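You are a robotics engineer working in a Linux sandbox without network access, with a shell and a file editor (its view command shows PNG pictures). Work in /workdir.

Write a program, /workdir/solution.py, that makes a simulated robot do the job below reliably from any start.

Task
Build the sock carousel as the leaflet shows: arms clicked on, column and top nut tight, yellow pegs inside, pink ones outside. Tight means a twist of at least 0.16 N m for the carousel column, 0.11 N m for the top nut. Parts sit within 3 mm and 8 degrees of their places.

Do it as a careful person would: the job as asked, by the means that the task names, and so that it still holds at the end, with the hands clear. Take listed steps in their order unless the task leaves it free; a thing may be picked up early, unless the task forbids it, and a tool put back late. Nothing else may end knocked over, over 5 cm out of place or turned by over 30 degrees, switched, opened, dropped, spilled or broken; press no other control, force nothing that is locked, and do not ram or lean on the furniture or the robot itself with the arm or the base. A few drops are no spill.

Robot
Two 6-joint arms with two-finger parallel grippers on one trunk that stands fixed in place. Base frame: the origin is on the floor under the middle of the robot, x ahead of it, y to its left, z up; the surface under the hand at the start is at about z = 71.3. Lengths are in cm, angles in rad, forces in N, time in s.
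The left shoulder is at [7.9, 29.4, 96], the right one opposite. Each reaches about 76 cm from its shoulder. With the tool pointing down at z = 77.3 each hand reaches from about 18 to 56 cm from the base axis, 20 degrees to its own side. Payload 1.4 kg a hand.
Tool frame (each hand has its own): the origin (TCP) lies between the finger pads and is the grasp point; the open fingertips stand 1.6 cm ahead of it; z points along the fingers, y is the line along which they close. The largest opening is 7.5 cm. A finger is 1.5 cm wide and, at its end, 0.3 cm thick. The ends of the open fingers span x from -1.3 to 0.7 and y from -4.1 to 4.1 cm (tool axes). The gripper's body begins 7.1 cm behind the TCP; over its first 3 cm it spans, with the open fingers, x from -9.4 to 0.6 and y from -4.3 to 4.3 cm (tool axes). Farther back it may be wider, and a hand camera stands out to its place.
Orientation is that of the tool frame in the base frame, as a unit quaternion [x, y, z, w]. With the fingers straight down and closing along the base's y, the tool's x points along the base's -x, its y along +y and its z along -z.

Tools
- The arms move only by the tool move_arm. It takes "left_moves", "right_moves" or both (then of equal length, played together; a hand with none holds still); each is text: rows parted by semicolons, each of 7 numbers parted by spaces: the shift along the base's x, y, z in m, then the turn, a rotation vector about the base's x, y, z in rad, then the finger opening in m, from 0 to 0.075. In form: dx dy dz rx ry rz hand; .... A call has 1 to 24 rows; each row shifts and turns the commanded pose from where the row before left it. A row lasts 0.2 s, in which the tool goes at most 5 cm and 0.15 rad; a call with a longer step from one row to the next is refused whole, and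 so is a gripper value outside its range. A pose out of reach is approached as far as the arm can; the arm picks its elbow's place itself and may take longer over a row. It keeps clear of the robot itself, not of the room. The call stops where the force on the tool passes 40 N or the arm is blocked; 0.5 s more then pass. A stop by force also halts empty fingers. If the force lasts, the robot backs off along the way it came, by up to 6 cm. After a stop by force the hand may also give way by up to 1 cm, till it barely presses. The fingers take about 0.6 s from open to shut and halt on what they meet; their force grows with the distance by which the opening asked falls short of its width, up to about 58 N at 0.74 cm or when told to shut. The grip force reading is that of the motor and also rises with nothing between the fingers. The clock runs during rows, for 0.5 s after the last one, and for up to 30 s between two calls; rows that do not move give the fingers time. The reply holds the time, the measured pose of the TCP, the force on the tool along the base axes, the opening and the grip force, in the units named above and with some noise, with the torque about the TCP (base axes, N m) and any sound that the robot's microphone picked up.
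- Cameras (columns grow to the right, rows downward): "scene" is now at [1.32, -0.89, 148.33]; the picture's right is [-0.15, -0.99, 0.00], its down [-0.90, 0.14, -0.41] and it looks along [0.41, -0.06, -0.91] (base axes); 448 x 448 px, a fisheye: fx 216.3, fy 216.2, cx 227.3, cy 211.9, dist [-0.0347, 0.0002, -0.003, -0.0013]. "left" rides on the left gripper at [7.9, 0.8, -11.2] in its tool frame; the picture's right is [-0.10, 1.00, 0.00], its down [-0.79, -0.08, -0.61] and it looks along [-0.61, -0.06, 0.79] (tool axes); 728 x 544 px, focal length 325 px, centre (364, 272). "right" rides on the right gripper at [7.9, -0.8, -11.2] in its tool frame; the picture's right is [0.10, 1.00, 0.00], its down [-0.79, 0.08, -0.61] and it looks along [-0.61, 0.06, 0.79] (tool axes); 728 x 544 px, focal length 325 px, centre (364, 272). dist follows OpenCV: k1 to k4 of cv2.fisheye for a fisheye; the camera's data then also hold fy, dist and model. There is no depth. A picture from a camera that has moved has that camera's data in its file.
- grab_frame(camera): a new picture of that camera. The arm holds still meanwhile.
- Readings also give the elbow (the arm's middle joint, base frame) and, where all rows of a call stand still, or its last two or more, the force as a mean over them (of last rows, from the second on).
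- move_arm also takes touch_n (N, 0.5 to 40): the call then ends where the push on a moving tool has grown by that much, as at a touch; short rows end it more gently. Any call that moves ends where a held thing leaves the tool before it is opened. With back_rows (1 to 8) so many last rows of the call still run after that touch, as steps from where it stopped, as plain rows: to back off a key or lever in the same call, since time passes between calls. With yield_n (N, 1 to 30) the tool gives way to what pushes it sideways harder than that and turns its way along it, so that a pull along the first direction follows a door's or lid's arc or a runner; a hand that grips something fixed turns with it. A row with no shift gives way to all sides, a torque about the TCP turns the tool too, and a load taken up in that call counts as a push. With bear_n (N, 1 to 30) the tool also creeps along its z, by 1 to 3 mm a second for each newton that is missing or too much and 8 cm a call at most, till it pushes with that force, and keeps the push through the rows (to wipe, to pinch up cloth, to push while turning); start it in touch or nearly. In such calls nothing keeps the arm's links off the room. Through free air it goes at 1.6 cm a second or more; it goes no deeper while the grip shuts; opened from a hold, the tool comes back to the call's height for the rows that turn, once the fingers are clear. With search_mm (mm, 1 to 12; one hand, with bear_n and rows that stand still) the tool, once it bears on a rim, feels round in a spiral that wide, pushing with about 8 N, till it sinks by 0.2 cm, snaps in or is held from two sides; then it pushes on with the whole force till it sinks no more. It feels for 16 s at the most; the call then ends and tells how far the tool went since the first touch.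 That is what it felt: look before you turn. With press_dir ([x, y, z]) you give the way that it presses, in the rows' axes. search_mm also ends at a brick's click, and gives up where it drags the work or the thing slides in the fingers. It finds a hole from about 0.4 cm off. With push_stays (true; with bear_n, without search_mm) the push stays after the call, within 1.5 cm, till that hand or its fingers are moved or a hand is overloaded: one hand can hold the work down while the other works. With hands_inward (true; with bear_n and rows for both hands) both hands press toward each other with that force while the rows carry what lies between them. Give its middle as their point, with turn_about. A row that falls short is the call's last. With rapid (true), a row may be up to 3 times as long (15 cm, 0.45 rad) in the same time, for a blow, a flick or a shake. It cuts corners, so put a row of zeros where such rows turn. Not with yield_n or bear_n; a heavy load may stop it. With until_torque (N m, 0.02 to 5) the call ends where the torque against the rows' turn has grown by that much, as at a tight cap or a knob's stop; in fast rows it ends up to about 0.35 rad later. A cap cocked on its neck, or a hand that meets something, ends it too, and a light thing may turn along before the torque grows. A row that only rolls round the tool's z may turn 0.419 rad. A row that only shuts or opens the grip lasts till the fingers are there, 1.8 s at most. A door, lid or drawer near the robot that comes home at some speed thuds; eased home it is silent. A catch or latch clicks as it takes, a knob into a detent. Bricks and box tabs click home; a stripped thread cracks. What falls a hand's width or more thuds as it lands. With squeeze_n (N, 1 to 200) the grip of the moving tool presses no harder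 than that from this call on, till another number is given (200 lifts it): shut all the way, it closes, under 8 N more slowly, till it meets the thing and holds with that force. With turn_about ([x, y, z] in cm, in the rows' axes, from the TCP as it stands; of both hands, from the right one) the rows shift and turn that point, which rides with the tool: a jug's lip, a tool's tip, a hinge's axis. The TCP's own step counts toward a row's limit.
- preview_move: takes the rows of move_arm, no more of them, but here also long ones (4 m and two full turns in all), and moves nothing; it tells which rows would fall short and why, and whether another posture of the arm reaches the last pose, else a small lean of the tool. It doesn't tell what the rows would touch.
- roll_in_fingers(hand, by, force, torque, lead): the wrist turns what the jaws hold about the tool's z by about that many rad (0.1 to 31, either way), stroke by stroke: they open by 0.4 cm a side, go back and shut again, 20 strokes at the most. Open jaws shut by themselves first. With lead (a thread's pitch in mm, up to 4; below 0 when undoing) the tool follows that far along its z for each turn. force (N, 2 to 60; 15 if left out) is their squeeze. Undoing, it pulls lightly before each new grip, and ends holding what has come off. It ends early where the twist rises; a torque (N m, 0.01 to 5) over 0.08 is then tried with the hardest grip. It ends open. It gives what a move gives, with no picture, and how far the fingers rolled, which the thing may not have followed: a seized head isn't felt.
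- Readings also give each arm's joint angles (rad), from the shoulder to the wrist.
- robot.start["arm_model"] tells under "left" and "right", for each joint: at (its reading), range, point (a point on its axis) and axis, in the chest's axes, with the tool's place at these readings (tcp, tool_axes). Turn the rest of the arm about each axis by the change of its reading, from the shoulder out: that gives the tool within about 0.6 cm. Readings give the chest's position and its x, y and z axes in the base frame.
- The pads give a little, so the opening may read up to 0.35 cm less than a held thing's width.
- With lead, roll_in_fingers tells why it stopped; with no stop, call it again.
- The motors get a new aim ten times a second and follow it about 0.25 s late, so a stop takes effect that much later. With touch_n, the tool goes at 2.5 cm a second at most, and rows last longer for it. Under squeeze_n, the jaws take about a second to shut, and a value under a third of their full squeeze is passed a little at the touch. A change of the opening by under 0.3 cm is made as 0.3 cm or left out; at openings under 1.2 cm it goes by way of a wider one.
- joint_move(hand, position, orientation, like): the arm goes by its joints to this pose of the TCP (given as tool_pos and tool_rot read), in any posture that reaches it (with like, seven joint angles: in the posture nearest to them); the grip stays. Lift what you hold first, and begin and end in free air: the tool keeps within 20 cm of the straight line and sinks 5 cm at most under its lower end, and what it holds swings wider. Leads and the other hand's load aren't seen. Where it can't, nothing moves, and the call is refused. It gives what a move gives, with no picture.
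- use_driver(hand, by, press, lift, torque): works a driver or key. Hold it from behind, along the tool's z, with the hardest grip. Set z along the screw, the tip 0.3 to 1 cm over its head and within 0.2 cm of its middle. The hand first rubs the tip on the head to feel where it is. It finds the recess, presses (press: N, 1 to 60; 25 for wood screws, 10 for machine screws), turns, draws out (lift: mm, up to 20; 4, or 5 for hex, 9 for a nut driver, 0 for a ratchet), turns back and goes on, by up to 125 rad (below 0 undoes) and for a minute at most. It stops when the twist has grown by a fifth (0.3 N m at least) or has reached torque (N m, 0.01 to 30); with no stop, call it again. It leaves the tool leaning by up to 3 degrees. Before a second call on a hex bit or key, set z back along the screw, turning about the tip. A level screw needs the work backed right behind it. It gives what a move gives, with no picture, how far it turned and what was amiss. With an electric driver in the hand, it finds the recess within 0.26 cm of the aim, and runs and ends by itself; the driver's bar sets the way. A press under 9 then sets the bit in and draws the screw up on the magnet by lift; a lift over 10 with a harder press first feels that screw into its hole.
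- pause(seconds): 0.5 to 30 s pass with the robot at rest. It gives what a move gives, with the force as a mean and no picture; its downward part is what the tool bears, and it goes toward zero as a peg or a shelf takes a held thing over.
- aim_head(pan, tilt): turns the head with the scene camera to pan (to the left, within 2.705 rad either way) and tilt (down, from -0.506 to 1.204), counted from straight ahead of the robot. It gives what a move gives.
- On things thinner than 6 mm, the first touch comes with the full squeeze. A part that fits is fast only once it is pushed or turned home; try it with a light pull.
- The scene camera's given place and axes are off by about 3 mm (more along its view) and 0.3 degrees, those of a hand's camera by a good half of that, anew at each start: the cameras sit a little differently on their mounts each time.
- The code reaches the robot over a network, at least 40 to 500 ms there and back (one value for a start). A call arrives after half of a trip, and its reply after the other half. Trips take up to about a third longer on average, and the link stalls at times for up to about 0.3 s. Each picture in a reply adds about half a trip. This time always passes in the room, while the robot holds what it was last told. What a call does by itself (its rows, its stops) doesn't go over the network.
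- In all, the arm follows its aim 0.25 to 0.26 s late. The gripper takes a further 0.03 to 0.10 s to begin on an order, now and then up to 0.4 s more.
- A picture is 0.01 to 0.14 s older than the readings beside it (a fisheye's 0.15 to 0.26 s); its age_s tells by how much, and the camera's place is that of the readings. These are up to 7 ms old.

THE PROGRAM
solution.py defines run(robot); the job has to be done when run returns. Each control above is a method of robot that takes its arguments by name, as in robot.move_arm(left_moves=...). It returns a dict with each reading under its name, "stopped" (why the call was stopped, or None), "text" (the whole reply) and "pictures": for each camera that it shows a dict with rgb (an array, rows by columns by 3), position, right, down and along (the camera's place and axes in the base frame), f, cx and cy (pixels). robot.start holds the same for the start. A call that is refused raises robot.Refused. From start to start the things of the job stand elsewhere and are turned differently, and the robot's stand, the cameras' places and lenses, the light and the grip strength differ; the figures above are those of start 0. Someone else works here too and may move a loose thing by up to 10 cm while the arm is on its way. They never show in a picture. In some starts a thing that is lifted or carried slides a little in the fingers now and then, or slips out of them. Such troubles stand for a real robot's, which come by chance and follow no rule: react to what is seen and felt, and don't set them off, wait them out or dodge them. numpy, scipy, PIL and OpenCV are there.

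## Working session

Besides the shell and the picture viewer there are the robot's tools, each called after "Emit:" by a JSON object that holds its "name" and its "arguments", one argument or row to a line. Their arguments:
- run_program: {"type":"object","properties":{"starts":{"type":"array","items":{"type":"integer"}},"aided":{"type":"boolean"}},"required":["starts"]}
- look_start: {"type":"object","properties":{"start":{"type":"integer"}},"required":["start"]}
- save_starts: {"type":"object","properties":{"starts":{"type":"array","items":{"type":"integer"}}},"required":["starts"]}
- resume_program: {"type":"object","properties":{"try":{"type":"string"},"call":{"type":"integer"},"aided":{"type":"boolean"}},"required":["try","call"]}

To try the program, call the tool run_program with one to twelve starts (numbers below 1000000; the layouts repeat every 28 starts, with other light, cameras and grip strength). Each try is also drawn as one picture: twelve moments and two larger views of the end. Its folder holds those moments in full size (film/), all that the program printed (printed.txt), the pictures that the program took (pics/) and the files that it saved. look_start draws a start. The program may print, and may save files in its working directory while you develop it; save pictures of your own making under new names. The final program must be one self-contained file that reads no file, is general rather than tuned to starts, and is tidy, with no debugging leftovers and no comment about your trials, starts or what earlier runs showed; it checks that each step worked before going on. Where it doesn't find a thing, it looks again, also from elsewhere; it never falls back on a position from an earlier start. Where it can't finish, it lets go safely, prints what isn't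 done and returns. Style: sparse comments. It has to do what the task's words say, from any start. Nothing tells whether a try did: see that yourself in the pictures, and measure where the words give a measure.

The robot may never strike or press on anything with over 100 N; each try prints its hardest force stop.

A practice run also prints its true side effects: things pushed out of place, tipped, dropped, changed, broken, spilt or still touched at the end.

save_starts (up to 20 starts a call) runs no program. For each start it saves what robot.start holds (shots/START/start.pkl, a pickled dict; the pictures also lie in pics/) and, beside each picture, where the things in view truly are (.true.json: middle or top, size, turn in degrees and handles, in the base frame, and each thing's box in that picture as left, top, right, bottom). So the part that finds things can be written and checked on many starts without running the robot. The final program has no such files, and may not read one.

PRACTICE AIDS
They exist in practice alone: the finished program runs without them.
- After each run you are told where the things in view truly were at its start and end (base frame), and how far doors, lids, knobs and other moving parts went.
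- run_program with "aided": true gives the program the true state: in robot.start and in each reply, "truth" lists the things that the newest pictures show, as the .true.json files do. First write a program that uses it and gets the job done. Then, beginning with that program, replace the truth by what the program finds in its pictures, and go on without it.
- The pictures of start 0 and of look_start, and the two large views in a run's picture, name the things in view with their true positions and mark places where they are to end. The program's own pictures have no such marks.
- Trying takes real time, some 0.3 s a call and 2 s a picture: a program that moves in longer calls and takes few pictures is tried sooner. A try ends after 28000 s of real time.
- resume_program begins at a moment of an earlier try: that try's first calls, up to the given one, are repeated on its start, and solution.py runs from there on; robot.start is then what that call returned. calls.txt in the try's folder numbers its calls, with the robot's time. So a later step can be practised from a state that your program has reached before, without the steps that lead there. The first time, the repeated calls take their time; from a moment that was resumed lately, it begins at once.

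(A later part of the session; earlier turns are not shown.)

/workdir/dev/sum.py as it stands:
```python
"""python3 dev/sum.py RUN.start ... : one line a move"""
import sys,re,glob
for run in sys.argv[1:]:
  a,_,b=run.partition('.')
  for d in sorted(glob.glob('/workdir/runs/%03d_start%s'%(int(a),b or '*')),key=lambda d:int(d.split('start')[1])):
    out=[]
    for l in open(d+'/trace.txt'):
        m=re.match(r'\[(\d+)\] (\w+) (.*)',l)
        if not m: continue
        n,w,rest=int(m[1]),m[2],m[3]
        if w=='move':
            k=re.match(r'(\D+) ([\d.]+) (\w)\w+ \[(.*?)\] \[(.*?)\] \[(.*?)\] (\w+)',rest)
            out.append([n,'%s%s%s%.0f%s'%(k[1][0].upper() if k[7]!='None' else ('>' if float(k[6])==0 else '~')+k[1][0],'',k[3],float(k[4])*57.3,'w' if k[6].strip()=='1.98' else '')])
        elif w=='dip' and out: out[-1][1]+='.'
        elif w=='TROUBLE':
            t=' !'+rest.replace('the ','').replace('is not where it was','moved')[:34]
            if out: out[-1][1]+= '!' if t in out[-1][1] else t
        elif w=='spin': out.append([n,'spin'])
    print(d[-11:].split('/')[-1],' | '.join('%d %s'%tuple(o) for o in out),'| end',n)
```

Emit:
{"name": "run_program", "arguments": {
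  "starts": [44,46,48,49,51,52],
  "aided": true
}}

```text
start 44: the program ran to its end; ended at 1857 s after 1093 calls; force stops 0; side effects: none; picture: runs/061_start44/film.png
truly, at the start (base frame, cm): weighted carousel foot middle [34.1, 19.3, 75.8], turned -40.0 degrees; carousel hub middle [66.0, -17.7, 75.1], turned 162.0 degrees; carousel arm middle [29.0, -6.2, 74.5], turned 125.0 degrees; carousel arm middle [43.3, -3.0, 74.5], turned 165.0 degrees; carousel arm middle [60.2, 0.8, 74.5], turned 26.0 degrees; carousel arm middle [44.0, 5.2, 74.5], turned -51.0 degrees; yellow sock peg middle [59.9, -13.6, 76.6], turned 132.0 degrees; yellow sock peg middle [39.7, -8.8, 76.6], turned -60.0 degrees; yellow sock peg middle [49.9, 10.7, 76.6], turned -27.0 degrees; yellow sock peg middle [53.5, 13.4, 76.6], turned -44.0 degrees; pink sock peg middle [35.6, -3.6, 76.6], turned 68.0 degrees; pink sock peg middle [35.0, 3.2, 76.6], turned 143.0 degrees; pink sock peg middle [66.0, -1.0, 76.6], turned 70.0 degrees; pink sock peg middle [44.2, 14.8, 76.6], turned -118.0 degrees; carousel column middle [23.0, 6.6, 75.6], turned 139.0 degrees; top nut middle [73.9, -7.9, 75.0], turned -27.0 degrees
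truly, at the end (base frame, cm): weighted carousel foot middle [34.0, 19.3, 75.8], turned -39.0 degrees; carousel hub middle [34.0, 19.2, 85.8], turned 34.0 degrees; carousel arm middle [29.0, 16.0, 86.4], turned -148.0 degrees; carousel arm middle [37.4, 14.3, 86.4], turned -55.0 degrees; carousel arm middle [38.9, 22.6, 86.4], turned 34.0 degrees; carousel arm middle [30.7, 24.2, 86.4], turned 123.0 degrees; yellow sock peg middle [29.0, 16.0, 85.6], turned -147.0 degrees; yellow sock peg middle [30.7, 24.2, 85.6], turned -56.0 degrees; yellow sock peg middle [38.9, 22.6, 85.6], turned 34.0 degrees; yellow sock peg middle [37.4, 14.4, 85.6], turned -54.0 degrees; pink sock peg middle [25.9, 14.0, 85.6], turned 32.0 degrees; pink sock peg middle [28.7, 27.3, 85.6], turned 123.0 degrees; pink sock peg middle [42.0, 24.7, 85.6], turned 34.0 degrees; pink sock peg middle [39.6, 11.4, 85.6], turned -55.0 degrees; carousel column middle [34.0, 19.3, 82.1], turned -171.0 degrees; top nut middle [34.0, 19.3, 88.0], turned 1.0 degrees
Trying again: the hub is not where it was
Trying again: the nut is not where it was
Trying again: the nut does not follow the fingertips

start 46: the program ran to its end; ended at 1679 s after 1104 calls; force stops 0; side effects: none; picture: runs/061_start46/film.png
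truly, at the start (base frame, cm): weighted carousel foot middle [28.0, 24.0, 75.8], turned -109.0 degrees; carousel hub middle [55.3, -15.0, 75.1], turned -74.0 degrees; carousel arm middle [30.2, -4.7, 74.5], turned 0.0 degrees; carousel arm middle [33.6, 1.3, 74.5], turned -44.0 degrees; carousel arm middle [38.8, 3.6, 74.5], turned -41.0 degrees; carousel arm middle [38.7, 12.3, 74.5], turned -56.0 degrees; yellow sock peg middle [61.9, -1.9, 76.6], turned -108.0 degrees; yellow sock peg middle [35.7, -10.4, 76.6], turned 140.0 degrees; yellow sock peg middle [46.1, 2.0, 76.6], turned -149.0 degrees; yellow sock peg middle [44.3, 14.9, 76.6], turned -130.0 degrees; pink sock peg middle [24.2, 1.7, 76.6], turned 67.0 degrees; pink sock peg middle [53.9, -23.5, 76.6], turned 68.0 degrees; pink sock peg middle [33.4, 10.5, 76.6], turned -56.0 degrees; carousel column middle [54.0, 5.1, 75.6], turned -2.0 degrees; top nut middle [68.0, -4.7, 75.0], turned -13.0 degrees; carousel leaflet middle [56.1, 28.7, 87.3], turned -46.0 degrees
truly, at the end (base frame, cm): weighted carousel foot middle [33.2, 25.0, 75.8], turned -111.0 degrees; carousel arm middle [32.1, 19.1, 86.4], turned -100.0 degrees; carousel arm middle [27.3, 26.0, 86.4], turned 171.0 degrees; carousel arm middle [39.1, 23.9, 86.4], turned -10.0 degrees; carousel arm middle [34.2, 30.9, 86.4], turned 81.0 degrees; yellow sock peg middle [27.3, 26.0, 85.6], turned -9.0 degrees; yellow sock peg middle [39.1, 23.9, 85.6], turned -10.0 degrees; pink sock peg middle [42.7, 23.3, 85.6], turned -11.0 degrees; pink sock peg middle [34.7, 34.6, 85.6], turned 82.0 degrees; pink sock peg middle [23.7, 26.6, 85.6], turned 170.0 degrees; carousel column middle [33.2, 25.0, 82.1], turned 131.0 degrees; top nut middle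 [33.2, 25.0, 88.0], turned 12.0 degrees; spacer sleeve middle [19.8, 53.0, 76.3], turned -45.0 degrees; thumb nut middle [19.3, 44.3, 74.7], turned 135.0 degrees; spacer sleeve middle [23.7, 49.1, 76.3], turned -45.0 degrees; winch leaflet middle [18.3, 70.6, 88.7], turned -45.0 degrees
Trying again: the nut is not where it was
Trying again: the nut is not where it was
Trying again: the nut is not where it was
Trying again: the nut is not where it was
Trying again: the yellow peg does not go in
Trying again: the fingers do not get round the yellow peg

start 48: the program ran to its end; ended at 2042 s after 1301 calls; force stops 3, the hardest at 61 N; side effects: cr arm2 is still touched; picture: runs/061_start48/film.png
truly, at the start (base frame, cm): weighted carousel foot middle [32.2, 23.9, 75.8], turned -66.0 degrees; carousel hub middle [55.3, 11.5, 75.1], turned 93.0 degrees; carousel arm middle [32.7, 1.6, 74.5], turned 179.0 degrees; carousel arm middle [72.1, -1.7, 74.5], turned -66.0 degrees; carousel arm middle [42.5, 7.1, 74.5], turned -44.0 degrees; carousel arm middle [41.2, 3.7, 74.5], turned -42.0 degrees; yellow sock peg middle [61.6, 4.9, 76.6], turned -96.0 degrees; yellow sock peg middle [65.9, 7.3, 76.6], turned -172.0 degrees; yellow sock peg middle [39.4, -9.3, 76.6], turned -77.0 degrees; yellow sock peg middle [48.2, 17.3, 76.6], turned 10.0 degrees; pink sock peg middle [63.2, 10.0, 76.6], turned -118.0 degrees; pink sock peg middle [46.6, 21.7, 76.6], turned -35.0 degrees; pink sock peg middle [29.5, 7.9, 76.6], turned -123.0 degrees; pink sock peg middle [40.2, -3.8, 76.6], turned 139.0 degrees; carousel column middle [43.8, 12.7, 75.6], turned -54.0 degrees; top nut middle [58.4, -17.2, 75.0], turned -22.0 degrees
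truly, at the end (base frame, cm): weighted carousel foot middle [32.0, 25.1, 75.8], turned -68.0 degrees; carousel hub middle [47.9, 7.7, 75.1], turned 30.0 degrees; carousel arm middle [44.9, 12.9, 75.7], turned 119.0 degrees; carousel arm middle [72.1, -1.7, 74.5], turned -66.0 degrees; carousel arm middle [35.2, 20.8, 85.3], turned -49.0 degrees; carousel arm middle [42.3, 30.8, 74.9], turned -28.0 degrees; yellow sock peg middle [61.6, 4.9, 76.6], turned -96.0 degrees; yellow sock peg middle [65.9, 7.3, 76.6], turned -172.0 degrees; yellow sock peg middle [39.4, -9.3, 76.6], turned -77.0 degrees; yellow sock peg middle [48.2, 17.3, 76.6], turned 10.0 degrees; pink sock peg middle [63.2, 10.0, 76.6], turned -118.0 degrees; pink sock peg middle [46.6, 21.7, 76.6], turned -35.0 degrees; pink sock peg middle [30.0, 8.8, 74.8], turned 45.0 degrees; pink sock peg middle [40.2, -3.8, 76.6], turned 139.0 degrees; carousel column middle [32.0, 25.1, 82.2], turned -126.0 degrees; top nut middle [58.4, -17.2, 75.0], turned -22.0 degrees
Trying again: the arm is not held properly
Trying again: the arm does not click
Trying again: the arm does not click
Trying again: the arm does not click
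Trying again: the arm does not click
Trying again: the arm does not click
Trying again: the arm does not click
Trying again: the arm does not click
Trying again: the arm is not held properly
Trying again: the arm does not click
Trying again: the arm does not click
Trying again: the arm does not click
Trying again: the arm does not click
Trying again: the arm does not click
Trying again: the arm does not click
Trying again: the arm does not click
Trying again: the arm does not click
Trying again: the fingers do not get round the arm
Trying again: the arm is not where it was
Trying again: the arm does not come in line
Trying again: the arm does not click
Trying again: the arm does not click
Traceback (most recent call last):
  File "solution.py", line 2843, in run
    W.build()
    ~~~~~~~^^
  File "solution.py", line 2645, in build
    if self.attempt(self.next_step):
       ~~~~~~~~~~~~^^^^^^^^^^^^^^^^
  File "solution.py", line 2614, in attempt
    raise Trouble('too many setbacks')
<run_path>.Trouble: too many setbacks

start 49: the program ran to its end; ended at 1966 s after 998 calls; force stops 0; side effects: none; picture: runs/061_start49/film.png
truly, at the start (base frame, cm): weighted carousel foot middle [38.0, 16.8, 75.8], turned -156.0 degrees; carousel hub middle [60.1, -0.2, 75.1], turned -29.0 degrees; carousel arm middle [33.5, -1.9, 74.5], turned 31.0 degrees; carousel arm middle [41.2, -6.4, 74.5], turned 133.0 degrees; carousel arm middle [45.8, -2.4, 74.5], turned -42.0 degrees; carousel arm middle [49.7, -0.9, 74.5], turned -43.0 degrees; yellow sock peg middle [54.3, 9.3, 76.6], turned -135.0 degrees; yellow sock peg middle [68.4, -12.5, 76.6], turned -97.0 degrees; yellow sock peg middle [35.7, -7.9, 76.6], turned -100.0 degrees; yellow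 sock peg middle [38.1, -15.3, 76.6], turned 51.0 degrees; pink sock peg middle [58.3, -26.2, 76.6], turned 13.0 degrees; pink sock peg middle [36.3, -12.3, 76.6], turned -142.0 degrees; pink sock peg middle [25.9, 5.8, 76.6], turned -135.0 degrees; carousel column middle [50.8, 5.7, 75.6], turned 131.0 degrees; top nut middle [66.8, -6.1, 75.0], turned 140.0 degrees; crank grip middle [24.0, 30.4, 75.7], turned 135.0 degrees
truly, at the end (base frame, cm): weighted carousel foot middle [38.0, 16.8, 75.8], turned -156.0 degrees; carousel hub middle [38.1, 16.9, 85.8], turned -83.0 degrees; carousel arm middle [32.1, 16.2, 86.4], turned -174.0 degrees; carousel arm middle [44.0, 17.4, 86.4], turned 5.0 degrees; carousel arm middle [38.7, 10.9, 86.4], turned -83.0 degrees; carousel arm middle [37.4, 22.8, 86.4], turned 97.0 degrees; yellow sock peg middle [38.7, 10.9, 85.6], turned 97.0 degrees; yellow sock peg middle [44.0, 17.4, 85.6], turned -172.0 degrees; pink sock peg middle [36.9, 26.4, 85.6], turned 97.0 degrees; pink sock peg middle [39.2, 7.2, 86.0], turned -84.0 degrees; pink sock peg middle [47.7, 17.8, 85.6], turned -175.0 degrees; carousel column middle [38.0, 16.8, 82.1], turned 68.0 degrees; top nut middle [38.0, 16.8, 88.0], turned -153.0 degrees; winch leaflet middle [25.4, 63.5, 88.7], turned -45.0 degrees; winch plate middle [13.8, 52.0, 77.9], turned -45.0 degrees; thumb nut middle [22.3, 41.4, 74.7], turned 135.0 degrees
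Trying again: the left arm was stopped: stopped in row 5 (left hand): the held thing left the tool; the commanded pose is now the measured one
Trying again: the nut is not where it was
Trying again: the yellow peg is not where it was
Trying again: the pink peg is not where it was
Trying again: the pink peg is not where it was
Trying again: the pink peg is not where it was
Not seen to sit home: pink peg

start 51: the program ran to its end; ended at 1353 s after 830 calls; force stops 0; side effects: none; picture: runs/061_start51/film.png
truly, at the start (base frame, cm): weighted carousel foot middle [31.0, 19.2, 75.8], turned -56.0 degrees; carousel hub middle [55.6, 7.6, 75.1], turned -35.0 degrees; carousel arm middle [38.2, -8.1, 74.5], turned -44.0 degrees; carousel arm middle [38.9, -3.6, 74.5], turned -46.0 degrees; carousel arm middle [42.0, 1.0, 74.5], turned -68.0 degrees; carousel arm middle [48.8, 3.1, 74.5], turned 134.0 degrees; yellow sock peg middle [66.7, -2.7, 76.6], turned 136.0 degrees; yellow sock peg middle [60.6, 3.0, 76.6], turned -155.0 degrees; yellow sock peg middle [70.9, -0.1, 76.6], turned -103.0 degrees; yellow sock peg middle [51.7, -21.8, 76.6], turned -85.0 degrees; pink sock peg middle [20.8, 13.7, 76.6], turned -123.0 degrees; pink sock peg middle [27.7, -0.7, 76.6], turned 28.0 degrees; pink sock peg middle [55.9, -3.1, 76.6], turned 70.0 degrees; pink sock peg middle [58.8, -27.3, 76.6], turned -133.0 degrees; carousel column middle [46.6, 13.9, 75.6], turned -154.0 degrees; top nut middle [63.3, -19.8, 75.0], turned -61.0 degrees
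truly, at the end (base frame, cm): weighted carousel foot middle [31.0, 19.2, 75.8], turned -56.0 degrees; carousel hub middle [31.1, 19.2, 85.8], turned 73.0 degrees; carousel arm middle [25.4, 21.0, 86.4], turned 162.0 degrees; carousel arm middle [36.8, 17.6, 86.4], turned -15.0 degrees; carousel arm middle [32.7, 24.9, 86.4], turned 74.0 degrees; carousel arm middle [29.2, 13.5, 86.4], turned -108.0 degrees; yellow sock peg middle [32.7, 25.0, 85.7], turned -108.0 degrees; yellow sock peg middle [25.3, 21.0, 85.6], turned -19.0 degrees; yellow sock peg middle [29.2, 13.5, 85.6], turned 75.0 degrees; yellow sock peg middle [36.8, 17.6, 85.6], turned -16.0 degrees; pink sock peg middle [21.8, 22.1, 85.6], turned -18.0 degrees; pink sock peg middle [40.4, 16.7, 85.6], turned 165.0 degrees; pink sock peg middle [28.1, 10.1, 85.6], turned 72.0 degrees; pink sock peg middle [33.7, 28.5, 85.6], turned 73.0 degrees; carousel column middle [31.0, 19.2, 82.1], turned -76.0 degrees; top nut middle [31.0, 19.2, 88.0], turned 7.0 degrees

start 52: the program ran to its end; ended at 503 s after 319 calls; force stops 0; side effects: none; picture: runs/061_start52/film.png
truly, at the start (base frame, cm): weighted carousel foot middle [27.1, 26.0, 75.8], turned -28.0 degrees; carousel hub middle [56.7, 10.4, 75.1], turned 149.0 degrees; carousel arm middle [33.0, 3.6, 74.5], turned -47.0 degrees; carousel arm middle [38.1, 5.3, 74.5], turned -50.0 degrees; carousel arm middle [38.5, 11.5, 74.5], turned -36.0 degrees; carousel arm middle [42.0, 14.3, 74.5], turned -43.0 degrees; yellow sock peg middle [57.1, -6.0, 76.6], turned 179.0 degrees; yellow sock peg middle [33.8, -2.7, 76.6], turned 138.0 degrees; yellow sock peg middle [41.0, 23.3, 76.6], turned -23.0 degrees; yellow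 sock peg middle [68.7, 5.2, 76.6], turned -172.0 degrees; pink sock peg middle [49.9, -10.1, 76.6], turned -149.0 degrees; pink sock peg middle [54.8, -9.4, 76.6], turned 89.0 degrees; pink sock peg middle [45.8, -15.5, 76.6], turned 17.0 degrees; pink sock peg middle [24.9, 7.7, 76.6], turned 138.0 degrees; carousel column middle [44.9, 18.7, 75.6], turned 170.0 degrees; top nut middle [71.1, 14.0, 75.0], turned 109.0 degrees
truly, at the end (base frame, cm): weighted carousel foot middle [27.1, 26.0, 75.8], turned -28.0 degrees; carousel hub middle [27.1, 26.0, 85.8], turned 47.0 degrees; carousel arm middle [23.1, 21.5, 86.4], turned -132.0 degrees; carousel arm middle [31.5, 22.0, 86.4], turned -42.0 degrees; carousel arm middle [38.5, 11.5, 74.5], turned -36.0 degrees; carousel arm middle [31.2, 30.3, 86.4], turned 46.0 degrees; yellow sock peg middle [41.0, 23.3, 76.6], turned -23.0 degrees; top nut middle [71.1, 14.0, 75.0], turned 109.0 degrees; carousel leaflet middle [55.0, 35.9, 87.3], turned -43.0 degrees; crank grip middle [17.0, 44.5, 75.7], turned 135.0 degrees; axle cap middle [26.2, 50.9, 74.7], turned 135.0 degrees; thumb nut middle [19.3, 51.4, 74.7], turned 135.0 degrees; spacer sleeve middle [23.7, 56.2, 76.3], turned -45.0 degrees; thumb nut middle [15.2, 55.5, 74.7], turned 135.0 degrees; spacer sleeve middle [19.8, 60.1, 76.3], turned -45.0 degrees; sock middle [38.8, -49.7, 71.8], its own corners (two of the hem, then the upper outer ends) [[56.5, -42.2, 72.2], [35.9, -41.1, 71.5], [23.4, -62.5, 71.6], [30.7, -65.9, 71.7]], the middle of its top edge [42.7, -46.2, 71.5], 100% lying open
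Trying again: no hand can put the arm in its place
Trying again: no hand can put the arm in its place
Trying again: no hand can put the arm in its place
Trying again: no hand can put the arm in its place
Trying again: no hand can put the arm in its place
Trying again: no hand can put the arm in its place
Trying again: no hand can put the arm in its place
Trying again: no hand can put the arm in its place
Trying again: no hand can put the arm in its place
Trying again: no hand can put the arm in its place
Trying again: no hand can put the arm in its place
Trying again: no hand can put the arm in its place
Trying again: no hand can put the arm in its place
Trying again: no hand can put the arm in its place
Traceback (most recent call last):
  File "solution.py", line 2843, in run
    W.build()
    ~~~~~~~^^
  File "solution.py", line 2645, in build
    if self.attempt(self.next_step):
       ~~~~~~~~~~~~^^^^^^^^^^^^^^^^
  File "solution.py", line 2614, in attempt
    raise Trouble('too many setbacks')
<run_path>.Trouble: too many setbacks
```

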